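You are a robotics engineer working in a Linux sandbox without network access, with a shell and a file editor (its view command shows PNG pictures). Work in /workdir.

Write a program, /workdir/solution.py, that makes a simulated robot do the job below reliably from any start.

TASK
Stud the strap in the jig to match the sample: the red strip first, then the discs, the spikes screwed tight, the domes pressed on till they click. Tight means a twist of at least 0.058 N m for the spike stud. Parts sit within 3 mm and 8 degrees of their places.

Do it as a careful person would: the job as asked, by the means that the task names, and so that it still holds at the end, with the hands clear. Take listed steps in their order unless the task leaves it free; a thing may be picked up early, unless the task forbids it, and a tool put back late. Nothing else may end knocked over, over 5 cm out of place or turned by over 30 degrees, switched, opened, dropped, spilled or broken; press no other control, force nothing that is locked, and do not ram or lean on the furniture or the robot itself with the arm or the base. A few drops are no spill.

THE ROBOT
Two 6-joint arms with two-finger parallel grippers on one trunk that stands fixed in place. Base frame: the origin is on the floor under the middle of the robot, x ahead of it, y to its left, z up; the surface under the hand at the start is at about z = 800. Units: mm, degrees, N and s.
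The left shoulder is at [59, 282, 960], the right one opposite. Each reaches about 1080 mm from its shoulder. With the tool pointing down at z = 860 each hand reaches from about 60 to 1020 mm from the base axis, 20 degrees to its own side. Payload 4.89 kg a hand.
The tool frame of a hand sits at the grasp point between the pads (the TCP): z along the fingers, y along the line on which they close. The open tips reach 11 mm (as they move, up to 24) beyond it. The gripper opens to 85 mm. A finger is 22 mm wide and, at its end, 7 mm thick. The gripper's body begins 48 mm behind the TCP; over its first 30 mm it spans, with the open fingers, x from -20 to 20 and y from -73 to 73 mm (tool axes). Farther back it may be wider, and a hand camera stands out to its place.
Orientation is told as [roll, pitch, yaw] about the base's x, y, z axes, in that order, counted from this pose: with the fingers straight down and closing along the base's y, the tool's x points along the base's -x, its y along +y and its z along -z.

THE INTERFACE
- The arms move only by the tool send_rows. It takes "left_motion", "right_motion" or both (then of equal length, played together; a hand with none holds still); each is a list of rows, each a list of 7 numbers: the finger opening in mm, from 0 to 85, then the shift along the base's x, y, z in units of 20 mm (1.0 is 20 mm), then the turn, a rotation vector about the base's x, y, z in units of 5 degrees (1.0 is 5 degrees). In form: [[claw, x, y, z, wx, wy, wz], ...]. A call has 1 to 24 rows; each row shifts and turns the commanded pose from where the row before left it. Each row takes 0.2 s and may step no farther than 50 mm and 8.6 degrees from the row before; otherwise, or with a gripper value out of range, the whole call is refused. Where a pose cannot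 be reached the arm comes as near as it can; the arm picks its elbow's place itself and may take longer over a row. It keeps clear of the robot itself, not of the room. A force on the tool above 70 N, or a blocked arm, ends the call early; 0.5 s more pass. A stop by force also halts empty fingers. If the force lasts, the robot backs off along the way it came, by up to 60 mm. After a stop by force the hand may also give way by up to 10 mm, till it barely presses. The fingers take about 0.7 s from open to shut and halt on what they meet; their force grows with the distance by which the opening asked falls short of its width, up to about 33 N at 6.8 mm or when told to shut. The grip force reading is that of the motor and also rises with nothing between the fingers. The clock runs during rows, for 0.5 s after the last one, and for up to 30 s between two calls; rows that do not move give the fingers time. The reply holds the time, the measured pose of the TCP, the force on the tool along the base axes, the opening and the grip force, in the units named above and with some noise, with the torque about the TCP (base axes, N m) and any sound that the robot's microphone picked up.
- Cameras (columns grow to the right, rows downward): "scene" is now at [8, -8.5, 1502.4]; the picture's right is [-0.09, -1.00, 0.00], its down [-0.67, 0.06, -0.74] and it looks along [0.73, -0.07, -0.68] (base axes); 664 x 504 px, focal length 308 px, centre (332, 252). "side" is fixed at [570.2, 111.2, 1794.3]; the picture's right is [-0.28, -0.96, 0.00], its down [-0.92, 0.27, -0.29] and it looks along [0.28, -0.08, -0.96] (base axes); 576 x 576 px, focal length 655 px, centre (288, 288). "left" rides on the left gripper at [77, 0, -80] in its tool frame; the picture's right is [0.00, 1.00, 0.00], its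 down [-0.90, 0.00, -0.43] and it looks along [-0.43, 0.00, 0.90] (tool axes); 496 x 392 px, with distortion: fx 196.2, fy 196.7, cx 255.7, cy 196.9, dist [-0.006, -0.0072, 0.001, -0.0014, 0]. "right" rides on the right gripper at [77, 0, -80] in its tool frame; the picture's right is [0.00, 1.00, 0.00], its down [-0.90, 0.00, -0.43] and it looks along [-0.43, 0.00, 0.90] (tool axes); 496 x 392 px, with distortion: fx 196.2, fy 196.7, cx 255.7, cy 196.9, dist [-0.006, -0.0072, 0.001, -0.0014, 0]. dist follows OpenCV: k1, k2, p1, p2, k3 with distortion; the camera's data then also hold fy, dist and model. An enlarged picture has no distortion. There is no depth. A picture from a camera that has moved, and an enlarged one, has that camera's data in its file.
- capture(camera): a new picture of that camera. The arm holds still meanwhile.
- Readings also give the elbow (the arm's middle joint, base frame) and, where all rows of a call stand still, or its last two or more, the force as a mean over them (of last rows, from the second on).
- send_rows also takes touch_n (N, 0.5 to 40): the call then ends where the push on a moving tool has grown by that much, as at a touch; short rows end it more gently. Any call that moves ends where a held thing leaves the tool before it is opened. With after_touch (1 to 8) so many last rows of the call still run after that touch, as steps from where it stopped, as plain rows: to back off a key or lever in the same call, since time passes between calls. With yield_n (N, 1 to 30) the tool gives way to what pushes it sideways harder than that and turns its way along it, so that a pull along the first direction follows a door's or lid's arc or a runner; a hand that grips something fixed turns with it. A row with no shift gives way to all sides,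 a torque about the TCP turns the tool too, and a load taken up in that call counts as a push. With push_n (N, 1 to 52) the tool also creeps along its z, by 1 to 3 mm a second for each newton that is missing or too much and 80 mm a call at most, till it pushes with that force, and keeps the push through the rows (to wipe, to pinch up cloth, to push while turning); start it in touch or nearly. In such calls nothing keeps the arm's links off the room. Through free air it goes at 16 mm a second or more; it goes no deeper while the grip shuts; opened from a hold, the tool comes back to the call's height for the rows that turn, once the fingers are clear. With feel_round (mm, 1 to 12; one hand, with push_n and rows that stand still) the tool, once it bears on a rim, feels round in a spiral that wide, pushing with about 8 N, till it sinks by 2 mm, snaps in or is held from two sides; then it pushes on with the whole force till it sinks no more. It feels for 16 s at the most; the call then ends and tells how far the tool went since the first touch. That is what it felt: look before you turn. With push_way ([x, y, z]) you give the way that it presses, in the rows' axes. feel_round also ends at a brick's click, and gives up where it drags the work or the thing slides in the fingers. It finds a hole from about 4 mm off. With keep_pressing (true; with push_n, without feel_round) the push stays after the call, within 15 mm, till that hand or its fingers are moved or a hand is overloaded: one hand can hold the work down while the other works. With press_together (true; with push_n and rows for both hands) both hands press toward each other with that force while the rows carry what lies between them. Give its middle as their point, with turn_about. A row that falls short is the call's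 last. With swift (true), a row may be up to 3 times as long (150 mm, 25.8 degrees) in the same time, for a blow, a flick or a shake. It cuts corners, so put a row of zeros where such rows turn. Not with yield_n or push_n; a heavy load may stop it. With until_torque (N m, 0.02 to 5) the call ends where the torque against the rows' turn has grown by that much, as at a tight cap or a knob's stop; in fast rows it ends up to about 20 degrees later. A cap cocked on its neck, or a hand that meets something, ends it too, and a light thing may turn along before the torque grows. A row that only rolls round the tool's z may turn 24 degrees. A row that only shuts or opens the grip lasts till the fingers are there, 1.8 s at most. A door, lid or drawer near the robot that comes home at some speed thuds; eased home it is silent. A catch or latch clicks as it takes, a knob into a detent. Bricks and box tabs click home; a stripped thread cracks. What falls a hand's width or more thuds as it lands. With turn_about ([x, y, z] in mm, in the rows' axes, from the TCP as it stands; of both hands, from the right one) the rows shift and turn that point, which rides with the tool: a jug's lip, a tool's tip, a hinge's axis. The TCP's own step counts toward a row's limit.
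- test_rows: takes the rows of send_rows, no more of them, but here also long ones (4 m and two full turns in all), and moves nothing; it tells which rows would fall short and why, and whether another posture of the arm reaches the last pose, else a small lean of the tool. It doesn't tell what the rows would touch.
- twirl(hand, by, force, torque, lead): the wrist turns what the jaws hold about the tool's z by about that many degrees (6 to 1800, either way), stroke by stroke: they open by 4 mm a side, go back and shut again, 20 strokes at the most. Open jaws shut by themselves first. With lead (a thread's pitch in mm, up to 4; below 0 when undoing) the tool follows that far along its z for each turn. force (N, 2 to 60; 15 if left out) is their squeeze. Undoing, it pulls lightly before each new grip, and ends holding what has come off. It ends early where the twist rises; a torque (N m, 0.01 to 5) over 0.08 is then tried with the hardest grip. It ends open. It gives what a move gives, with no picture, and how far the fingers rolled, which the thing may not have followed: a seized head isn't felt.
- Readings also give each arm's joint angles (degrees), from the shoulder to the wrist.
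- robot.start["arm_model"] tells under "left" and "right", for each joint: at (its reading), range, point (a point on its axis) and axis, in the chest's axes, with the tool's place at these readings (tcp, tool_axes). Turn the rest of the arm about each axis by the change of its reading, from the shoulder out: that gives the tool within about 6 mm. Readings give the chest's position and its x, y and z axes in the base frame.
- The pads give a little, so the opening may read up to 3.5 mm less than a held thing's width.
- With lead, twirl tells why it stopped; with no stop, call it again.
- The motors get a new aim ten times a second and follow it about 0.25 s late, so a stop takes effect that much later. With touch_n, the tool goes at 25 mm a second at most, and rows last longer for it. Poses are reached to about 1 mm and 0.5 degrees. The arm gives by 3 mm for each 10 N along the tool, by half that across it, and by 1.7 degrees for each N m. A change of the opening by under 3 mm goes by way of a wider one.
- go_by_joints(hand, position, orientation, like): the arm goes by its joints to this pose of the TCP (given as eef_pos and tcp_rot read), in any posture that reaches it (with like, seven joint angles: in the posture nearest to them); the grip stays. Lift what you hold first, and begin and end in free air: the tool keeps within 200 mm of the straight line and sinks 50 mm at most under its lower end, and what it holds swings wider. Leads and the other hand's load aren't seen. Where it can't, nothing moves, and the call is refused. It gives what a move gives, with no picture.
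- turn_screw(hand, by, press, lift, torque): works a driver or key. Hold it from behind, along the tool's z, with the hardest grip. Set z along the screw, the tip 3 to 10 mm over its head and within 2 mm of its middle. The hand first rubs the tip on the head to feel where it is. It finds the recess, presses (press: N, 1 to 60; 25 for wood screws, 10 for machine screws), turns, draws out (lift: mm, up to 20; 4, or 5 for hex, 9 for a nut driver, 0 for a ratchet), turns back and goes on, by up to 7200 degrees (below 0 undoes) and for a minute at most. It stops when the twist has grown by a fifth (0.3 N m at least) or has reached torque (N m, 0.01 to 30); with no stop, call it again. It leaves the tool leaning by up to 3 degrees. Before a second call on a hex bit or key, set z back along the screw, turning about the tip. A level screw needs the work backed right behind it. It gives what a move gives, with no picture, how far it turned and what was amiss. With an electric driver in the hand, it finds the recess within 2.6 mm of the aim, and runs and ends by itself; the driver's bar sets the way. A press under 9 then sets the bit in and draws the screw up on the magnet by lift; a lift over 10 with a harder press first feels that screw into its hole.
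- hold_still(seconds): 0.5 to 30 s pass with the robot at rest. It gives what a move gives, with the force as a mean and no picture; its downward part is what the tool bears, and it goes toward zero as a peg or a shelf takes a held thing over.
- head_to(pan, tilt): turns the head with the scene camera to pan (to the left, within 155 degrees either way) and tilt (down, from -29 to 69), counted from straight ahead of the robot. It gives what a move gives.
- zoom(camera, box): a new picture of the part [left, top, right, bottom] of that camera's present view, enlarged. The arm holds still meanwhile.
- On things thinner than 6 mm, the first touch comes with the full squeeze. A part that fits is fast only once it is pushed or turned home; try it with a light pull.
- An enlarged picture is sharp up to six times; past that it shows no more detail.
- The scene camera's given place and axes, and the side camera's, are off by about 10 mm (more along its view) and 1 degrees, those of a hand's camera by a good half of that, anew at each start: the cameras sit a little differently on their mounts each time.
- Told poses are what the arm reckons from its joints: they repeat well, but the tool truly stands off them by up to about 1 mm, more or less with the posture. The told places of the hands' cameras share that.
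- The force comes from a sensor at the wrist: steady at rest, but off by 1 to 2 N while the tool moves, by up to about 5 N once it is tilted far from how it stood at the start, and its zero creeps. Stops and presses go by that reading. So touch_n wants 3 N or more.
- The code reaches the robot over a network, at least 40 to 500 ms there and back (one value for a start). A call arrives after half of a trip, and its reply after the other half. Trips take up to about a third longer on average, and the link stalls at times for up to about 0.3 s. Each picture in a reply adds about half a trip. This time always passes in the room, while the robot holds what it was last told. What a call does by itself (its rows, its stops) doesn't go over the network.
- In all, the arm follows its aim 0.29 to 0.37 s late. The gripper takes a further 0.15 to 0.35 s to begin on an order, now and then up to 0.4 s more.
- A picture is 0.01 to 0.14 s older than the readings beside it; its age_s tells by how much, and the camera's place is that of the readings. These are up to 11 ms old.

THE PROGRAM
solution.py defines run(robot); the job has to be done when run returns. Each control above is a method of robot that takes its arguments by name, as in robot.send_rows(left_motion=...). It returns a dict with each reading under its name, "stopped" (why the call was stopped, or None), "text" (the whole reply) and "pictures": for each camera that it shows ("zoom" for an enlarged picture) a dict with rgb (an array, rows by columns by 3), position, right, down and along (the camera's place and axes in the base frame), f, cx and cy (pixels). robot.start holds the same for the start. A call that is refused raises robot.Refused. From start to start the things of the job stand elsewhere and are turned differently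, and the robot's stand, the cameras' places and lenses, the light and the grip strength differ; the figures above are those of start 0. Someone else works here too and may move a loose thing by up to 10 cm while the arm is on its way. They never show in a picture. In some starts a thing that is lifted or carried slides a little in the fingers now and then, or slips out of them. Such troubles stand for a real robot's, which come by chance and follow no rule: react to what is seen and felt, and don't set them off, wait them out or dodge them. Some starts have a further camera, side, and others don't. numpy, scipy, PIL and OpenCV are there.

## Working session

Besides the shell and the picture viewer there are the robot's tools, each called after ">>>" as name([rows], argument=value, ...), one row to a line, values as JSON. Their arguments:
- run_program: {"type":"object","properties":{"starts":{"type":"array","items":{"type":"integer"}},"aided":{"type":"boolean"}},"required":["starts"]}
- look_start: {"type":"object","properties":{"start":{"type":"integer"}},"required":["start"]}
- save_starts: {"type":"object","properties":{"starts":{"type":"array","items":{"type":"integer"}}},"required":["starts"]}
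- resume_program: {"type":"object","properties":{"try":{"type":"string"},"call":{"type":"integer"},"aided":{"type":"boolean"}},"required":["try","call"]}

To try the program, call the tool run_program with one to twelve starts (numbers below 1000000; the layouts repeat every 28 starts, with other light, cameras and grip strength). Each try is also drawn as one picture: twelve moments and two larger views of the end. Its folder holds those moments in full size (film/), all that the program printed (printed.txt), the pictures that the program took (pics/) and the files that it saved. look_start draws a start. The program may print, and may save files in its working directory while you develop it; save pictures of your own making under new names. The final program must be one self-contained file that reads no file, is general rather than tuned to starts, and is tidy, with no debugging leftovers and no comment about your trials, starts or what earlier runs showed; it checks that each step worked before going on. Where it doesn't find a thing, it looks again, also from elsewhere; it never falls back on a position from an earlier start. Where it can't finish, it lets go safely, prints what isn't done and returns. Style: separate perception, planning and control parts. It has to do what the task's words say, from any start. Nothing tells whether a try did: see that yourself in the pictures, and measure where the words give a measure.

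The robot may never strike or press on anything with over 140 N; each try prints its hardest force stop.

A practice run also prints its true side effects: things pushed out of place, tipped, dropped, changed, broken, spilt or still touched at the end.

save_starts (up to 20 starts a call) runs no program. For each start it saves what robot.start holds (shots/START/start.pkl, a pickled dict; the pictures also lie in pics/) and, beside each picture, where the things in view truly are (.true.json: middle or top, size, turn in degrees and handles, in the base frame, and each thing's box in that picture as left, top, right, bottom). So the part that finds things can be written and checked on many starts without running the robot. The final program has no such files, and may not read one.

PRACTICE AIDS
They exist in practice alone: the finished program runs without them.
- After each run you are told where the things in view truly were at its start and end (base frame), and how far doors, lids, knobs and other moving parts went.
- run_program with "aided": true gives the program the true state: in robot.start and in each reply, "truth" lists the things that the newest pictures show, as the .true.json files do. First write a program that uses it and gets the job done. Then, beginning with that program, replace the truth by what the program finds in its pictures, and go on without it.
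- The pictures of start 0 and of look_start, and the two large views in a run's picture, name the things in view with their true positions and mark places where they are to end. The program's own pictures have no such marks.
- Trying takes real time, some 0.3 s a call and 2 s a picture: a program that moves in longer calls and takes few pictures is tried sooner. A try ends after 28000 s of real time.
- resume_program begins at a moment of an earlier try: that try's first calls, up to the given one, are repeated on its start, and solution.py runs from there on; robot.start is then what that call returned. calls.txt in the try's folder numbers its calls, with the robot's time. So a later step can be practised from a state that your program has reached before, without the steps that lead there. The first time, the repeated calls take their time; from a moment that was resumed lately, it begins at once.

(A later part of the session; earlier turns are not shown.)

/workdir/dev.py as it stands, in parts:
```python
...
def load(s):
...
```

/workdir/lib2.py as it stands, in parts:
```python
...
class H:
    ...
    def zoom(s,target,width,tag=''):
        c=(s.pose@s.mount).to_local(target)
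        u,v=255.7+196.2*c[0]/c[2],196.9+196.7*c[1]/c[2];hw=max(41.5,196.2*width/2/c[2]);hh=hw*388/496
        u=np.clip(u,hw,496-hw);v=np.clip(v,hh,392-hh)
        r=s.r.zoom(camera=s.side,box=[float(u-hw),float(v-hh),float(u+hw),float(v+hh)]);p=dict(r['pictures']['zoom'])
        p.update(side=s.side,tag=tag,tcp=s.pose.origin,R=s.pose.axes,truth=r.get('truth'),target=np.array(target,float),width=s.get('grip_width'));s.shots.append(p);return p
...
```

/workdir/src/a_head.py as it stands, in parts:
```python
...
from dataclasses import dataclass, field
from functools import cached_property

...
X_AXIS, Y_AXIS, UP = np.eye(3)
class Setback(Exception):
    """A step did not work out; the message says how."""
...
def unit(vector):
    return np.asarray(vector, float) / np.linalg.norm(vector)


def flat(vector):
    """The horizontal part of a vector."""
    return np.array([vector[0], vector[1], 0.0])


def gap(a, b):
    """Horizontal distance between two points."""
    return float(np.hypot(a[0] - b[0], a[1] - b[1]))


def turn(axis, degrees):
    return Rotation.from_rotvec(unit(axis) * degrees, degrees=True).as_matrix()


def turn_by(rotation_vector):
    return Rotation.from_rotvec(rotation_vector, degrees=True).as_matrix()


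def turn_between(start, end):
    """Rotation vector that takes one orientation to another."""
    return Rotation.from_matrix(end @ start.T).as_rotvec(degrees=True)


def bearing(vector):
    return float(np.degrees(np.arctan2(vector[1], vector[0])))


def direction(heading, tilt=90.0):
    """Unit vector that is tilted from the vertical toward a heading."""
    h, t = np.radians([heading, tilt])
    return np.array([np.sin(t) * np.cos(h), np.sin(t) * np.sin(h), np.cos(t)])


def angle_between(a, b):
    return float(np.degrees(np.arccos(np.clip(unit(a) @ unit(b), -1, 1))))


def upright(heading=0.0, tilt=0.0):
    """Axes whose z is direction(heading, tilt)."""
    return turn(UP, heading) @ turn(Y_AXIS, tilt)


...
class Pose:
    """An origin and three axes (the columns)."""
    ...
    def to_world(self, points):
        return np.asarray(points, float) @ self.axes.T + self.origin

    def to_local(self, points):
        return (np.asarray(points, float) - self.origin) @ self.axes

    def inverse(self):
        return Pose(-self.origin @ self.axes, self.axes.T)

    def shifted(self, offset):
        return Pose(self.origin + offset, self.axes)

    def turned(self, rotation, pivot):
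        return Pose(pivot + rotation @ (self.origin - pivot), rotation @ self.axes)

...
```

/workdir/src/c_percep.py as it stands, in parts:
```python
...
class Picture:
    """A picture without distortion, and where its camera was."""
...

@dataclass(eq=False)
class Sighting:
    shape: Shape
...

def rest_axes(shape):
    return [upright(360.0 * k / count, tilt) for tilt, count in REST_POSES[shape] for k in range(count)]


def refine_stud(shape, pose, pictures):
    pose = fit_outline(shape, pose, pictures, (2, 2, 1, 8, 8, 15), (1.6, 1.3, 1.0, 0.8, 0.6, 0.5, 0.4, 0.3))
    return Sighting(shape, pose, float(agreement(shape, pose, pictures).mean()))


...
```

```bash
cd /workdir && cat > src/b_shapes.py <<'EOF'
# ---------------------------------------------------------------- the things
# The board's frame lies on its face under the middle post: x along the strap, z up.

PITCH = 34.0
POST_OFFSETS = [PITCH * k for k in range(-3, 4)]
BOARD_HALF = np.array([305.0, 118.0])
BOARD_THICKNESS = 8.7
STRAP_TOP = 4.0
REST_HEIGHT = 8.0       # of the rests that hold the strip and the discs ready
STRIP_REST = np.array([0.0, 80.0, REST_HEIGHT])
DISC_RESTS = [np.array([x, y, REST_HEIGHT]) for x in (200.0, 260.0) for y in (40.0, -35.0)]
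SAMPLE = np.array([0.0, -90.0, 1.2])
THREAD_ENTRY = 1.0      # a spike sinks this far over its post before the thread takes
THREAD_PITCH = 0.7
TIGHT_TWIST = 0.058     # N m


def ring(radius, height, count=40):
    angles = np.arange(count) * 2 * np.pi / count
    return np.column_stack([radius * np.cos(angles), radius * np.sin(angles), np.full(count, height)])


def box(xs, ys, zs):
    return np.array(list(itertools.product(xs, ys, zs)), float)


def block(x, y, length, width, height):
    return box((x - length / 2, x + length / 2), (y - width / 2, y + width / 2), (-BOARD_THICKNESS, height))


def lathed(profile):
    return np.vstack([ring(radius, height) for radius, height in profile])


@dataclass(frozen=True, eq=False)
class Shape:
    """A convex body that stands on its origin."""
    name: str
    hull: np.ndarray
    rims: tuple = ()    # round edges on flat faces: centre, radius, +1 on top or -1 underneath
    wall: float = 0.0   # height of the straight sides, by which it is gripped

    @cached_property
    def height(self):
        return float(self.hull[:, 2].max())

    @cached_property
    def width(self):
        return float(np.ptp(self.hull[:, 1]))

    def middle(self, pose):
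        return pose.origin + pose.z * self.height / 2

    def lowest(self, pose):
        return float(pose.to_world(self.hull)[:, 2].min())

    def resting(self, point, axes):
        """The pose with these axes whose middle is over a point of the ground."""
        pose = Pose(point - axes[:, 2] * self.height / 2, axes)
        return pose.shifted(UP * (point[2] - self.lowest(pose)))


def post_shape(name, height):
    return Shape(name, lathed([(2.0, 0.0), (2.0, height - 1.8), (1.05, height)]), ((UP * height, 1.05, 1),))


BORE = ((np.zeros(3), 2.25, -1),)
DOME_CAP = [(7.1 * np.cos(a), 7.9 + 5.8 * np.sin(a)) for a in np.linspace(0, 1.5, 7)]
SPIKE = Shape("spike", lathed([(6.1, 0.0), (6.1, 10.0), (1.5, 24.4), (0.7, 26.0)]), BORE, 10.0)
DOME = Shape("dome", lathed([(7.1, 0.0)] + DOME_CAP), BORE, 8.0)
DISC = Shape("disc", lathed([(11.7, 0.0), (11.7, 3.0), (10.2, 4.0)]), ((UP * 4.0, 2.75, 1),), 3.0)
STRIP = Shape("strip", box((-120, 120), (-15, 15), (0, 3)),
              tuple((np.array([x, 0.0, 3.0]), 2.75, 1) for x in POST_OFFSETS), 3.0)
STUDS = (SPIKE, DOME)
POST_FOR = {SPIKE: post_shape("threaded post", 12.0), DOME: post_shape("snap post", 9.0)}

# The ways in which a loose part can rest: its tilts, and how many headings to try for each.
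REST_POSES = {SPIKE: ((0, 1), (8, 8), (90, 28), (107, 28)), DOME: ((0, 1), (90, 16), (180, 1)), DISC: ((0, 1),)}

# What is fixed on the board: jig, clamps, rests and the sample's card, strap and strip.
FIXTURES = ([block(0, 0, *(2 * BOARD_HALF), 0.0), block(0, 0, 312, 56, STRAP_TOP)]
            + [block(x, 0, 26, 24, 10.0) for x in (-144, 144)]
            + [block(x, 0, 15, 56, 6.0) for x in (-149, 149)]
            + [block(x, STRIP_REST[1], 7, 25, REST_HEIGHT) for x in (-85, 85)]
            + [ring(radius, height) + rest for rest in DISC_RESTS for radius, height in ((7.0, 0.0), (2.0, 4.0))]
            + [block(0, -80, 300, 66, SAMPLE[2]), block(*SAMPLE[:2], 280, 42, 5.2), block(*SAMPLE[:2], 240, 30, 8.2)])


@dataclass(eq=False)
class Part:
    """A thing where it was last seen, and how clearly it was seen there."""
    shape: Shape
    pose: Pose
    score: float = 1.0
    colour: str = ""

    @property
    def middle(self):
        return self.shape.middle(self.pose)

    @property
    def hull(self):
        return self.pose.to_world(self.shape.hull)


# ---------------------------------------------------------------- the hand's shape

TOOL_DOWN = np.diag([-1.0, 1.0, -1.0])
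PAD_HALF_WIDTH = 11.0
WIDE_OPEN = 85.0


def tool_axes(heading, lean=0.0):
    """The camera looks along the heading; a positive lean points the fingers that way too."""
    return upright(heading, -lean) @ TOOL_DOWN


def fingertip(opening):
    """How far the fingertips reach beyond the TCP."""
    return float(np.sqrt(57.0 ** 2 - (opening / 2 - 5.5) ** 2) - 32.7)


def finger_boxes(opening):
    """Ranges of x, y and z in the tool frame: pad, finger and linkage on either side."""
    half, tip = opening / 2, fingertip(opening)
    one_side = [((-11, 11), (half, half + 7.5), (tip - 38, tip)),
                ((-11, 11), (half + 7.5, half + 15), (tip - 38, tip - 14)),
                ((-20, 20), (half + 3, half + 33), (-78, tip - 36))]
    return one_side + [(xs, (-ys[1], -ys[0]), zs) for xs, ys, zs in one_side]


BODY_BOXES = [((-20, 20), (-50, 50), (-78, -48)),        # palm
              ((-38, 38), (-38, 38), (-200, -78)),       # motor and flange
              ((-58, -36), (-20, 20), (-130, -82)),      # box on its back
              ((62, 100), (-16, 16), (-112, -74)),       # camera
              ((-50, 50), (-50, 50), (-300, -200))]      # wrist


EOF
cat > src/d_plan.py <<'EOF'
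# ---------------------------------------------------------------- planning

ROLL_LIMIT = 168.0      # of the last joint, a little inside its range
REACH_MARGIN = 3.0
STEEPEST_LEAN = 60.0
STANDS_UP_FROM = 14.0   # a stud let go at this tilt rocks upright


class Arm:
    """Closed-form inverse kinematics of one arm, elbow and wrist up."""

    def __init__(self, start, side):
        model = start["arm_model"][side]
        points, axes = np.array(model["point"]), np.array(model["axis"])
        in_plane = points - np.outer(points @ axes[1], axes[1])
        self.side = side
        self.base = np.array(start["chest position"]) + points[0]
        self.sense = float(np.sign(axes[0][2]))
        self.upper_arm = np.linalg.norm(in_plane[3] - in_plane[1])
        self.forearm = np.linalg.norm(in_plane[4] - in_plane[3])
        self.side_step = (points[5] - points[0]) @ axes[1]
        self.wrist_link = np.linalg.norm(np.cross(points[6] - points[5], axes[6]))
        self.hand_length = abs((np.array(model["tcp"]) - points[5]) @ axes[6])

    def _wrist(self, tool):
        """The end of the forearm from the shoulder (out, up), and the direction of the link after it."""
        centre = tool.origin - self.hand_length * tool.z - self.base
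        swing = np.arctan2(centre[1], centre[0]) - np.arcsin(self.side_step / max(np.hypot(*centre[:2]), 200.0))
        out = np.array([np.cos(swing), np.sin(swing), 0.0])
        x, y, z = tool.z
        link = unit([-z * out[0], -z * out[1], x * out[0] + y * out[1]])
        end = centre - self.wrist_link * link
        return np.array([end @ out, end[2]]), link

    def slack(self, tool):
        """How much farther the arm could stretch."""
        return float(self.upper_arm + self.forearm - np.linalg.norm(self._wrist(tool)[0]))

    def roll(self, tool):
        """The last joint's angle, counted in the sense that tightens a screw."""
        link = self._wrist(tool)[1] @ tool.axes
        return float(np.degrees(np.arctan2(link[1], -link[0])))

    def with_roll(self, tool, roll):
        return Pose(tool.origin, tool.axes @ turn(UP, roll - self.roll(tool)))

    def wrist_height(self, tool):
        return float(self.base[2] + self._wrist(tool)[0][1])

    def reaches(self, tool):
        return self.slack(tool) >= REACH_MARGIN and abs(self.roll(tool)) <= ROLL_LIMIT

    def stretched(self, tool, most=45.0):
        """The pose leant outward about the fingertips as little as brings it within reach, or None."""
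        axis, pivot = np.cross(flat(tool.origin - self.base), UP), tool.to_world([0, 0, 24])
        for lean in np.arange(0.0, most + 0.1, 0.5):
            leant = tool.turned(turn(axis, lean), pivot)
            if self.slack(leant) >= REACH_MARGIN:
                return leant
        return None

    def outward(self, point):
        return bearing(point - self.base)


def box_surface(ranges, step):
    lines = [np.linspace(low, high, int(np.ceil((high - low) / step)) + 1) for low, high in ranges]
    points = box(*lines)
    return points[((points == points.min(0)) | (points == points.max(0))).any(1)]


@lru_cache(maxsize=None)
def hand_surface(opening):
    """Points all over the hand, in the tool frame."""
    fingers = [box_surface(ranges, 4.0 if ranges[0][1] < 15 else 8.0) for ranges in finger_boxes(opening)]
    return np.vstack(fingers + [box_surface(ranges, 10.0 if ranges[2][0] > -250 else 25.0) for ranges in BODY_BOXES])


class Terrain:
    """A map of how high things stand on and around the board."""
    HALF = np.array([640, 440])

    def __init__(self, board, parts=(), margin=0):
        self.board = board
        self.heights = np.full(2 * self.HALF[::-1], -BOARD_THICKNESS, np.float32)
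        for hull in sorted(FIXTURES + [board.to_local(part.hull) for part in parts], key=lambda h: h[:, 2].max()):
            corners = cv2.convexHull(np.rint(hull[:, :2] + self.HALF).astype(np.int32))
            cv2.fillConvexPoly(self.heights, corners, float(hull[:, 2].max()))
        if margin:
            self.heights = cv2.dilate(self.heights, cv2.getStructuringElement(cv2.MORPH_ELLIPSE, (2 * margin + 1,) * 2))

    def height(self, points):
        cells = np.rint(self.board.to_local(points)[..., :2] + self.HALF).astype(int).clip(0, 2 * self.HALF - 1)
        return self.board.origin[2] + self.heights[cells[..., 1], cells[..., 0]]

    def clearance(self, tool, opening, load=None):
        """How far the hand could sink. Beside the board its bulk keeps high, as anything may stand there."""
        local = hand_surface(round(opening))
        if load is not None:
            local = np.vstack([local, load])
        points = tool.to_world(local)
        heights = self.height(points)
        beside = heights < self.board.origin[2] - BOARD_THICKNESS + 0.1
        behind = np.maximum(-local[:, 2] - 10.0, 0.0)
        return float((points[:, 2] - heights - np.where(beside, 0.35 * behind, np.minimum(0.1 * behind, 4.0))).min())


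def waypoints(arm, start, goal):
    """Poses from start to goal, one for each row, along which the last joint turns evenly."""
    first, last = arm.roll(start), float(np.clip(arm.roll(goal), -ROLL_LIMIT, ROLL_LIMIT))
    swing = unit(np.cross(start.z, goal.z) + 1e-9 * X_AXIS) * angle_between(start.z, goal.z)
    count = max(int(np.ceil(np.linalg.norm(goal.origin - start.origin) / 42.0)), 1)
    while True:
        poses = [start]
        for share in np.arange(1, count + 1) / count:
            pose = Pose(start.origin + share * (goal.origin - start.origin), turn_by(share * swing) @ start.axes)
            poses.append(arm.with_roll(arm.stretched(pose) or pose, first + share * (last - first)))
        steps = list(zip(poses, poses[1:]))
        excess = max(max(np.linalg.norm(turn_between(a.axes, b.axes)) / 8.3, np.linalg.norm(b.origin - a.origin) / 48.0)
                     for a, b in steps)
        if excess <= 1.0 or count > 200:
            return poses[1:]
        count = max(int(count * excess), count + 1)


def route(arm, terrain, start, goal, opening, load=None, margin=6.0):
    """The corners of a way to the goal that passes over everything in between."""
    between = [start] + waypoints(arm, start, goal)
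    halves = [Pose((a.origin + b.origin) / 2, a.axes) for a, b in zip(between, between[1:])]
    level = max(pose.origin[2] + margin - terrain.clearance(pose, opening, load) for pose in between + halves)
    corners = [pose.shifted(UP * (level - pose.origin[2])) for pose in (start, goal) if level > pose.origin[2] + 1.0]
    return corners + [goal]


@dataclass(frozen=True, eq=False)
class Grip:
    """Where a part sits between the pads: its pose in the tool frame."""
    shape: Shape
    pose: Pose

    @classmethod
    def closing_on(cls, part, tool):
        """What becomes of a part when the pads centre and square it."""
        local = tool.inverse() @ part.pose
        axes = turn(Y_AXIS, np.degrees(np.arctan2(local.z[0], local.z[2])))
        waist = local.to_world(UP * part.shape.wall / 2) * [1, 0, 1]
        return cls(part.shape, Pose(waist - axes[:, 2] * part.shape.wall / 2, axes))

    @property
    def lean(self):
        """The tool's lean when the part is upright."""
        return float(np.degrees(np.arctan2(-self.pose.z[0], -self.pose.z[2])))

    @cached_property
    def surface(self):
        points = box_surface(((-120, 120), (-15, 15), (0, 3)), 4.0) if self.shape is STRIP else self.shape.hull
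        return self.pose.to_world(points)

    @property
    def hold(self):
        """How deep the line of contact lies inside the pads, on average and up to 3 mm."""
        line = self.pose.to_world(np.outer(np.linspace(0, self.shape.wall, 9), UP))
        inside = np.minimum(PAD_HALF_WIDTH - np.abs(line[:, 0]), fingertip(self.shape.width) - line[:, 2])
        return float(inside.clip(0, 3).mean())

    def tool_for(self, foot, heading, tilt=0.0):
        """The tool pose that puts the part's foot there, tilted toward the camera."""
        axes = tool_axes(heading, self.lean + tilt)
        return Pose(foot - axes @ self.pose.origin, axes)

    def fall(self, tilt):
        """How far the part is above the fingertips when it is tilted so."""
        tool = self.tool_for(np.zeros(3), 0.0, tilt)
        return self.shape.lowest(tool @ self.pose) - lowest_corner(tool, self.shape.width)


def lowest_corner(tool, opening):
    return float(tool.origin[2] + tool.z[2] * fingertip(opening) - PAD_HALF_WIDTH * abs(tool.axes[2, 0]))


def approach_opening(shape):
    return shape.width + 10.0


@dataclass(eq=False)
class Move:
    """One pick and one putting down, on a post or, for a new grip, on the board."""
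    arm: Arm
    pick: Pose
    grip: Grip
    heading: float
    tilt: float = 0.0
    spot: np.ndarray = None     # None when the part goes to its seat
    cost: float = 0.0


class Planner:
    """Finds the next move for a part among the things that stand around it."""

    def __init__(self, arms, board, part, others):
        self.arms, self.board, self.part = arms, board, part
        self.terrain = Terrain(board, others, margin=1)
        self.roomy = Terrain(board, others, margin=5)

    def next_move(self, seat):
        """Straight to the seat if that can be done, else to a spot from where it is easier."""
        if self.part.pose.tilt > 30:
            moves = self._standing_up() or self._laying_out()
        else:
            moves = self._to_seat(self.part, seat) or self._relaying(seat)
        if not moves:
            raise Setback(f"no hand can get at the {self.part.shape.name}")
        return min(moves, key=lambda move: move.cost)

    def _room(self, arm, tool, opening, load=None):
        """A cost for a tool pose, or None if it is out of reach or too close to something."""
        if not arm.reaches(tool) or arm.wrist_height(tool) < self.board.origin[2] + 125:
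            return None
        if self.terrain.clearance(tool, opening, load) < -0.6:
            return None
        crowded = self.roomy.clearance(tool, opening + 4, load) < -1.5
        return 3.0 * crowded + abs(arm.roll(tool)) / 100 + max(20.0 - arm.slack(tool), 0.0) / 20

    def _grasp(self, part, heading, lean, tilt, along=0.0):
        """The tool pose that holds a part best, if it is to be let go at that tilt."""
        shape, axes = part.shape, tool_axes(heading, lean)
        waist = part.pose.to_world([0.0, 0.0, shape.wall / 2])
        level = shape.lowest(part.pose) + {SPIKE: 1.5, DOME: 1.5, DISC: -2.0, STRIP: -2.0}[shape]
        if shape in STUDS and part.pose.tilt > 30:
            level -= 1.0
        elif shape not in STUDS:
            level -= min(abs(lean), 20.0) / 14
        tool = Pose(waist - axes[:, 2] * fingertip(shape.width), axes)
        tool = tool.shifted(UP * (level - lowest_corner(tool, shape.width)))
        tool = tool.shifted(UP * np.clip(0.4 - self.terrain.clearance(tool, approach_opening(shape)), 0.0, 4.0))

        def merit(candidate):
            grip = Grip.closing_on(part, candidate)
            return grip.hold - 0.2 * max(grip.fall(tilt) - 2.0, 0.0) - 0.03 * gap(candidate.origin, tool.origin)

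        shifts = np.arange(-12.0, 12.1) if lean or part.pose.tilt > 30 else [0.0]
        best = max((tool.shifted(direction(heading) * shift) for shift in shifts), key=merit)
        hold = Grip.closing_on(part, best).hold
        return best.shifted(direction(heading) * along), hold

    def _picks(self, arm, part, headings, lean, tilt=0.0, along=0.0):
        """The cheapest way to pick a part with one of these headings: cost, tool pose and grip."""
        options = []
        for heading in headings:
            rough = Pose(part.middle + direction(heading) * along + UP * 15, tool_axes(heading, lean))
            if arm.slack(rough) < -25 or abs(arm.roll(rough)) > ROLL_LIMIT + 5:
                continue
            tool, hold = self._grasp(part, heading, lean, tilt, along)
            cost = self._room(arm, tool, approach_opening(part.shape))
            grip = Grip.closing_on(part, tool)
            if cost is not None and hold > 0.8:
                askew = abs(grip.lean - lean) if part.pose.tilt < 30 else 0.0
                options.append((cost + 2 * (3.0 - hold) + 0.5 * askew + abs(along) / 20, tool, grip))
        return min(options, key=lambda option: option[0], default=None)

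    def _upright_picks(self, arm, part):
        """Picks of an upright part, for ever more lean."""
        if part.shape is STRIP:
            headings = bearing(part.pose.axes[:, 0]) + np.array([0.0, 180.0])
            choices = [([heading], lean, along) for lean in (0, 10, -10, 20, -20, -30, -40)
                       for along in (0, -25, 25, -50, 50) for heading in headings]
        else:
            ahead = arm.outward(part.middle)
            choices = [(ahead + np.arange(-165, 166, 15), 0, 0)]
            choices += [(ahead + np.arange(-75, 76, 15), lean, 0) for lean in (5, 10, 15, 20, 25)]
            choices += [(ahead + np.array([-140, -120, 120, 140]), lean, 0) for lean in (-30, -40)]
        for headings, lean, along in choices:
            pick = self._picks(arm, part, headings, lean, along=along)
            if pick:
                yield abs(lean) / 5 + pick[0], pick[1], pick[2], lean

    def _to_seat(self, part, seat):
        moves = []
        for arm in self.arms:
            for cost, tool, grip, lean in self._upright_picks(arm, part):
                if (part.shape is SPIKE and lean) or (moves and abs(lean) / 5 > min(m.cost for m in moves)):
                    break
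                seating = self._seating(arm, grip, tool, seat)
                if seating:
                    moves.append(Move(arm, tool, grip, seating[1], cost=cost + seating[0]))
        return moves

    def _seating(self, arm, grip, pick, seat):
        """The cheapest heading at which a held part can be put on its seat, with its cost."""
        if grip.shape is SPIKE:
            tool = grip.tool_for(seat.origin + UP * 5, 0.0, -grip.lean)
            leant = arm.stretched(tool, most=2.5)
            return leant and (angle_between(tool.z, leant.z) * 2, arm.outward(seat.origin))
        along = bearing(seat.axes[:, 0])
        if grip.shape is STRIP:
            headings = [h for h in (along, along + 180) if direction(h) @ pick.axes[:, 0] < 0]
        else:
            headings = along + np.arange(0, 360, 15)
        options = []
        for heading in headings:
            tool = grip.tool_for(seat.origin + UP * (max(grip.fall(0.0), 0.0) + 1.0), heading)
            cost = self._room(arm, tool, grip.shape.width + 5)
            if cost is not None and arm.stretched(tool.shifted(UP * 14), most=1.0):
                options.append((cost, heading))
        return min(options, default=None)

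    def free_spots(self):
        """Open places on the board, the nearest first."""
        places = self.board.to_world(box(np.arange(-275, 276, 25), np.arange(-90, 91, 30), [0.0]))
        around = np.vstack([ring(radius, 0.0, 32) for radius in (0, 8, 16, 24)])
        level = np.abs(self.roomy.height(places[:, None] + around) - self.board.origin[2]).max(1) < 0.5
        return sorted(places[level], key=lambda place: gap(place, self.part.middle))

    def setting_down(self, arm, grip, spot, headings, tilt=0.0):
        """The cheapest heading at which a held part can be put on a spot, with its cost."""
        options = []
        for heading in headings:
            cost = self._room(arm, tool_on_spot(grip, spot, heading, tilt), grip.shape.width + 8)
            if cost is not None:
                options.append((cost, heading))
        return min(options, default=None)

    def _relaying(self, seat):
        """Moves to a spot from where a hand can take the part straight to its seat."""
        shape, moves = self.part.shape, []
        picks = [(arm, *pick) for arm in self.arms for pick in itertools.islice(self._upright_picks(arm, self.part), 4)]
        spots = sorted(self.free_spots(), key=lambda spot: gap(spot, self.part.middle) + gap(spot, seat.origin))
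        takers = [arm for arm in self.arms
                  if shape is not SPIKE or arm.stretched(Pose(seat.origin + UP * 31, TOOL_DOWN), most=2.5)]
        for spot in spots:
            if not any(arm.slack(Pose(spot + UP * 26, TOOL_DOWN)) > 12 for arm in takers):
                continue
            for arm, cost, tool, grip, _ in picks:
                down = self.setting_down(arm, grip, spot, arm.outward(spot) + np.arange(-150, 151, 30))
                if down:
                    moves.append(Move(arm, tool, grip, down[1], 0.0, spot, cost + down[0]))
            if moves and self._to_seat(Part(shape, Pose(spot)), seat):
                return moves
            moves = []
        return moves

    def _tipping_pick(self, arm, part, tilt):
        """A pick from over the tip of a lying stud that lets it be brought to this tilt."""
        lean = max(part.pose.tilt - tilt - STEEPEST_LEAN, 0.0)
        headings = [bearing(-part.pose.z)] if part.pose.tilt < 165 else np.arange(0, 360, 15)
        return self._picks(arm, part, headings, lean, tilt) if lean <= 36 else None

    def _standing_up(self):
        moves = []
        for arm in self.arms:
            pick = self._tipping_pick(arm, self.part, STANDS_UP_FROM)
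            for spot in self.free_spots() if pick else ():
                down = self.setting_down(arm, pick[2], spot, np.arange(0, 360, 15), STANDS_UP_FROM)
                if down and arm.slack(Pose(spot + UP * 26, TOOL_DOWN)) > 12:
                    cost = pick[0] + down[0] + gap(spot, self.part.middle) / 100
                    moves.append(Move(arm, pick[1], pick[2], down[1], STANDS_UP_FROM, spot, cost))
                    if cost < pick[0] + 3.5 or len(moves) > 12:
                        break
        return moves

    def _laying_out(self):
        """Moves that put a stud on its side where, and pointing so that, it can be stood up."""
        part, moves = self.part, []
        for arm in self.arms:
            for pick, tilt in self._lying_picks(arm):
                for spot in self.free_spots():
                    headings = [heading for heading in arm.outward(spot) + np.arange(-150, 151, 30)
                                if self._tipping_pick(arm, Part(part.shape, part.shape.resting(spot, upright(heading, -tilt))),
                                                      STANDS_UP_FROM)]
                    down = self.setting_down(arm, pick[2], spot, headings, tilt)
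                    if down:
                        moves.append(Move(arm, pick[1], pick[2], down[1], tilt, spot, pick[0] + down[0]))
                        break
                break
        return moves

    def _lying_picks(self, arm):
        part = self.part
        if part.pose.tilt > 120:
            pick = self._tipping_pick(arm, part, 90.0)
            yield from [(pick, 90.0)] if pick else []
            return
        for lean in (0, 10, 20, 30):
            options = [(self._picks(arm, part, [bearing(-side * part.pose.z)], sign * lean, side * 88.0), side * 88.0)
                       for side in (1, -1) for sign in ((1, -1) if lean else (1,))]
            yield from sorted((option for option in options if option[0]), key=lambda option: option[0][0])


def tool_on_spot(grip, spot, heading, tilt):
    """The tool pose at which a held part, or the fingertips under it, meet the ground at a spot."""
    tool = grip.tool_for(grip.shape.resting(spot, upright(heading, -tilt)).origin, heading, tilt)
    return tool.shifted(UP * max(grip.fall(tilt), 0.0))


EOF
cat > src/e_control.py <<'EOF'
# ---------------------------------------------------------------- control

MAX_ROWS = 24
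ROLL_STEP = 23.0


class Link:
    """The robot, and its latest readings."""

    def __init__(self, robot):
        self.robot = robot
        self.readings = robot.start
        self.sounds = []

    def send(self, side, rows, **options):
        """Play rows on one arm; tells whether they were stopped early."""
        for first in range(0, len(rows), MAX_ROWS):
            motion = [[float(value) for value in row] for row in rows[first:first + MAX_ROWS]]
            try:
                self.readings = self.robot.send_rows(**{side + "_motion": motion}, **options)
            except self.robot.Refused as refusal:
                raise Setback(f"the {side} arm refused a move: {refusal}") from refusal
            self.sounds.append(str(self.readings.get("heard", "")))
            if self.readings["stopped"]:
                return True
        return False


class Hand:
    """One arm with its gripper and camera."""

    def __init__(self, link, side):
        self.link, self.side = link, side
        self.arm = Arm(link.robot.start, side)
        self.claw = float(min(self.opening, WIDE_OPEN))
        self.grip = None
        self.view = link.robot.start["pictures"][side]
        self.mount = self.pose.inverse() @ Picture(self.view).camera
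        self.mount_error = Pose(np.zeros(3))

    def _read(self, name):
        return np.array(self.link.readings[f"{self.side}_{name}"], float)

    @property
    def pose(self):
        axes = Rotation.from_euler("xyz", self._read("tcp_rot"), degrees=True).as_matrix() @ TOOL_DOWN
        return Pose(self._read("eef_pos"), axes)

    @property
    def opening(self):
        return float(self._read("grip_width"))

    @property
    def twist(self):
        """The torque that resists tightening."""
        return float(-self._read("ft_torque") @ self.pose.z)

    def _row(self, shift=(0, 0, 0), rotation=(0, 0, 0)):
        return [self.claw, *np.divide(shift, 20.0), *np.divide(rotation, 5.0)]

    def _send(self, rows, **options):
        return self.link.send(self.side, rows, **options)

    def move(self, *corners, claw=None):
        """Go through free air, pausing at each corner."""
        self.claw = self.claw if claw is None else claw
        rows, here = [], self.pose
        for corner in corners:
            rows += [self._row()] * bool(rows)
            for pose in waypoints(self.arm, here, corner):
                rows.append(self._row(pose.origin - here.origin, turn_between(here.axes, pose.axes)))
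                here = pose
        if self._send(rows):
            raise Setback(f"the {self.side} hand was stopped on its way")
        if np.linalg.norm(self.pose.origin - here.origin) > 8.0:
            raise Setback(f"the {self.side} hand did not arrive")

    def settle(self, goal):
        """Take out what is left of a move's error, in the arm's smallest steps."""
        for _ in range(4):
            shift, rotation = goal.origin - self.pose.origin, turn_between(self.pose.axes, goal.axes)
            if np.abs(shift[:2]).max() <= 0.55 and abs(shift[2]) <= 0.8 and np.abs(rotation).max() <= 0.4:
                return
            self._send([self._row(np.clip(np.rint(shift), -9, 9), np.clip(np.rint(rotation * 2) / 2, -3, 3)), self._row()])

    def rise(self, distance):
        """Go straight up, gently at first."""
        steps = [min(distance, 4.0)] + [(distance - 4.0) / 2] * 2 * (distance > 4.0)
        self._send([self._row(UP * step) for step in steps])

    def feel(self, distance, step=1.5, force=3.5):
        """Go up, or down for a distance below zero, until something is felt; tells whether it was."""
        count = min(int(np.ceil(abs(distance) / step)), MAX_ROWS)
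        return self._send([self._row(UP * distance / count)] * count + [self._row()] * (count < MAX_ROWS), touch_n=force)

    def press(self, force):
        self._send([self._row()] * 6, push_n=force, push_way=[0.0, 0.0, -1.0])

    def rest(self):
        self._send([self._row()])

    def set_claw(self, opening):
        self.claw = opening
        self.rest()

    def roll(self, degrees, step=ROLL_STEP, **options):
        """Turn about the fingers' own axis; tells whether that was stopped early."""
        count = max(int(np.ceil(abs(degrees) / step)), 1)
        return self._send([self._row(rotation=self.pose.z * degrees / count)] * count, **options)

    def roll_to(self, angle, **options):
        return self.roll(angle - self.arm.roll(self.pose), **options)

    def look(self, point, width):
        """An enlarged picture of about that width around a point."""
        tool = self.pose
        x, y, depth = (tool @ self.mount @ self.mount_error).to_local(point)
        size, focal = np.array(self.view["rgb"].shape[1::-1]), self.view["f"]
        half = size / 2 * np.clip(focal * width / max(depth, 1.0) / size[0], 1 / 6, 1.0)
        centre = np.clip([self.view["cx"], self.view["cy"]] + np.array([x, y]) * focal / max(depth, 1.0), half, size - half)
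        reply = self.link.robot.zoom(camera=self.side, box=[float(v) for v in (*(centre - half), *(centre + half))])
        picture = Picture(reply["pictures"]["zoom"], self.mount_error)
        picture.tool = tool
        return picture


EOF
sed -i 's/^from functools import cached_property/from functools import cached_property, lru_cache/' src/a_head.py
python - <<'EOF'
import re
s=open('/workdir/src/c_percep.py').read()
a=s.index('@dataclass(eq=False)\nclass Sighting');b=s.index('def rest_axes')
s=s[:a]+s[b:]
s=s.replace('Sighting(','Part(')
open('/workdir/src/c_percep.py','w').write(s)
EOF
cat > t10.py <<'EOF'
from dev import *
def truth_part(t):
    sh={'s':SPIKE,'d':DOME,'r':STRIP}.get(t['name'][0],DISC)
    ax=upright(t['yaw'],t['tilt']);c=np.array(t['centre'],float)
    if sh in(STRIP,DISC): c[2]=t['foot_top_z'][0]+sh.height/2
    return Part(sh,Pose(c-ax[:,2]*sh.height/2,ax),colour=t['name'].split()[0] if sh is DISC else '')
KINDS=[SPIKE,DOME]*3+[SPIKE]
def layout(s):
    st=pickle.load(open(f'shots/{s}/start.pkl','rb'));L=pickle.load(open(f'shots/{s}/layout.pkl','rb'));B=Pose(*L['board'])
    parts=[truth_part(t) for t in L['things'] if any(k in t['name'] for k in(' stud','concho','red leather')) and 'board' not in t['name']]
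    G=Terrain(B)
    for p in parts:
        if p.shape in STUDS: p.pose=p.pose.shifted(UP*(G.height(p.middle)-p.shape.lowest(p.pose)))
    return st,B,parts
def fixed(B):
    f=[Part(POST_FOR[k],B@Pose(np.array([x,0,4.]))) for k,x in zip(KINDS,POST_OFFSETS)]
    return f+[Part(k,B@Pose(SAMPLE+[x,0,11 if k is SPIKE else 7])) for k,x in zip(KINDS,POST_OFFSETS)]
if __name__=='__main__':
  for s in [int(a) for a in sys.argv[1:]] or range(28):
    st,B,parts=layout(s);arms=[Arm(st,k) for k in('left','right')];F=fixed(B);out=[];t0=time.time()
    for a in arms:
        T=Pose(np.array(st[a.side+'_eef_pos']),Rotation.from_euler('xyz',st[a.side+'_tcp_rot'],degrees=True).as_matrix()@TOOL_DOWN)
        assert abs(a.roll(T)-a.sense*st[a.side+'_joint angles'][6])<.5,(a.roll(T),st[a.side+'_joint angles'])
    steps=[(STRIP,3,4)]+[(DISC,i,7) for i in(0,2,4,6)]+[(SPIKE,i,11) for i in(0,2,4,6)]+[(DOME,i,7) for i in(1,3,5)]
    for sh,i,z in steps:
        seat=B@Pose(np.array([POST_OFFSETS[i],0,z]));c=[p for p in parts if p.shape is sh]
        if not c: out.append('none');continue
        p=min(c,key=lambda p:p.pose.tilt);parts.remove(p);txt=''
        for k in range(5):
            try: m=Planner(arms,B,p,F+parts).next_move(seat)
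            except Setback as e: txt+='FAIL';break
            lean=np.degrees(np.arcsin(-m.pick.axes[2,0]))
            txt+='%s%d'%(m.arm.side[0].upper(),round(lean))+('@%d'%m.grip.pose.origin[0] if sh is STRIP else '')
            if m.spot is None: break
            txt+='>(%d,%d;%d h%.1f f%.1f)'%(*B.to_local(m.spot)[:2],m.tilt,m.grip.hold,m.grip.fall(m.tilt))
            p=Part(sh,sh.resting(m.spot,upright(m.heading,-m.tilt if abs(m.tilt)>30 else 0)))
        F.append(Part(sh,seat));out.append(txt)
    print(s,B.origin[:2],' '.join(out),'%.1fs'%(time.time()-t0),flush=True)
EOF
python t10.py
```

```text
0 [835. -40.] R10@-16 R0 R0 R0 R0 L0 L0 L0 L0>(-200,-90;0 h2.3 f-0.6)R0 L0 L0 R0 1.9s
1 [885. -90.] R-40@-8 R5 R0 R0 R0 L0 FAIL R0 L0>(-200,-90;0 h2.3 f-0.5)R0 L10 L20 R5 2.3s
2 [565.  40.] R0@0 L0 L0 L0 L0 R0 R0 L10>(-150,60;0 h0.8 f-5.5)R0 R33>(-275,-60;14 h2.5 f7.2)R0 L0 R0 R0 2.4s
3 [615.  90.] R0@0 L0 L0 L0 L0 R0 R0 R0 R0 R0 R0 FAIL 1.5s
4 [ 835. -140.] R0@0 R0 R0 R0 R0 L0 L0>(-225,-30;0 h2.0 f-1.5)R0 R15>(-50,60;0 h1.8 f-1.5)R0 L0>(-225,-60;0 h2.3 f-0.6)R0 L5 L15 L0>(-275,0;-88 h3.0 f2.1)L14>(-275,0;14 h2.8 f2.2)R10 3.6s
5 [615.  90.] R0@0 L0 L0 L0 L0 L0 R0 R0 R33>(-250,-90;14 h2.5 f7.2)R0 R0 R0 R-40 1.8s
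6 [835.  60.] L10@7 R15 R5 R0 R0 L0 L0 L33>(-275,60;14 h2.5 f7.2)L0 L33>(-225,60;14 h2.5 f7.2)L0 L0 L0 L0 1.7s
7 [835. -40.] R10@-16 R0 R0 R0 R0 L0 L0 L33>(-250,-90;14 h2.5 f7.2)L0 L33>(-275,-30;14 h2.5 f7.2)L0>(-200,-90;0 h2.0 f-1.5)R0 L0 L0 L5 2.2s
8 [835.  60.] L10@7 R15 R5 R0 R0 L0 L0 L0 L18>(-275,-90;14 h2.2 f3.7)L0 L10 L0 L0 1.9s
9 [835. -40.] R10@-16 R0 R0 R0 R0 L0 L0 L10>(-200,60;0 h0.8 f-5.5)L0 L18>(-275,60;14 h2.2 f3.7)L0>(-200,-90;0 h2.0 f-1.5)R0 L0 L0 L10 2.4s
10 [615.  90.] R0@0 L0 L0 L0 L0 R0 R0 L0 R0 R0 R0 R0 1.7s
11 [885.  60.] L-40@10 R25 R15 R10 R0 L0 L0 L0>(-275,0;-88 h3.0 f-0.3)L14>(-275,-30;14 h2.3 f2.1)L0 L33>(-275,-90;14 h2.5 f7.2)L5>(200,-90;0 h1.8 f-1.5)R0 L0 L0 L10 1.9s
12 [835. -90.] R0@-25 R0 R0 R0 R0 L5>(-175,60;0 h1.8 f-1.5)L0 L0 L0>(-200,-90;0 h2.0 f-1.5)R0 L0>(-200,-60;0 h2.0 f-1.5)R0 L0 L10 L20 2.9s
13 [615.  90.] R0@0 L0 L0 L0 L0 L10>(-125,60;0 h0.8 f-5.5)R0 R0 R0 R0 R0 R0 R0 2.5s
14 [565.  40.] R0@0 L0 L0 L0 L0 R0 R0 R0 R0 R0 R0 R0 1.9s
15 [835. -40.] R10@-16 R0 R0 R0 R0 L0 L0 FAIL L0>(-200,-90;0 h2.0 f-1.5)R0 L0 L0 R0 2.4s
16 [835.  10.] L20@7 R10 R0 R0 R0 L0 L0 L0 R25>(125,60;0 h1.8 f-1.5)R0 L0 L0 L0 2.0s
17 [565.  40.] R0@0 L0 L0 L0 L0 R0 R0 L10>(-250,-30;0 h0.8 f-5.5)R0 R18>(-275,60;14 h2.2 f3.7)R0 L0 R0 R16>(-250,-90;14 h2.6 f2.9)R0 2.6s
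18 [ 835. -140.] R0@0 R0 R0 R0 R0 L0 R15>(-50,60;0 h1.8 f-1.5)R0 R0 L20>(-50,60;0 h1.8 f-1.5)R0 L5 R0 L25 2.6s
19 [835.  60.] L10@7 R15 R5 R0 R0 L0 L0 L0 L0 L0 L0 L0 1.6s
20 [835. -40.] R10@-16 R0 R0 R0 R0 L0 L0 L0 L16>(-275,90;14 h2.0 f3.7)L0>(-200,-90;0 h2.0 f-1.5)R0 L0 L0 L10 2.1s
21 [835.  10.] L20@7 R10 R0 R0 R0 L0 L0 L0 R25>(125,60;0 h1.8 f-1.5)R0 L0 L0 L0 1.9s
22 [835.  10.] L20@7 R10 R0 R0 R0 L0 L0 L0 L5>(200,-90;0 h1.8 f-1.5)R0 L0 L0 L30>(-275,-90;90 h2.2 f2.4)L16>(-275,-90;14 h2.6 f2.9)L0 2.6s
23 [615.  90.] R0@0 L0 L0 L0 L0 R0 R0 L0 R33>(-275,-90;14 h2.5 f7.2)R0 R0 R0 R0 1.8s
24 [835.  60.] L10@7 R15 R5 R0 R0 L0 L0 L0 L0 L0 L0 L0 1.6s
25 [835.  10.] L20@7 R10 R0 R0 R0 L0 L0 L0 L0>(-275,0;-88 h3.0 f-0.3)L14>(-275,-30;14 h2.3 f2.1)R-40>(125,60;0 h1.8 f-1.5)R0 L0 L0 L16>(-275,-90;14 h2.6 f2.9)L0 2.0s
26 [835. -90.] R0@-25 R0 R0 R0 R0 L0 L0 L0>(-200,-60;0 h2.0 f-1.5)R0 L0>(-200,-60;0 h2.0 f-1.5)R0 L0 L5 L20 2.1s
27 [ 835. -140.] R0@0 R0 R0 R0 R0 R0 R20>(-50,60;0 h1.8 f-1.5)R0 R0 L20>(-50,60;0 h1.8 f-1.5)R0 R0 L15 L25 2.4s
```

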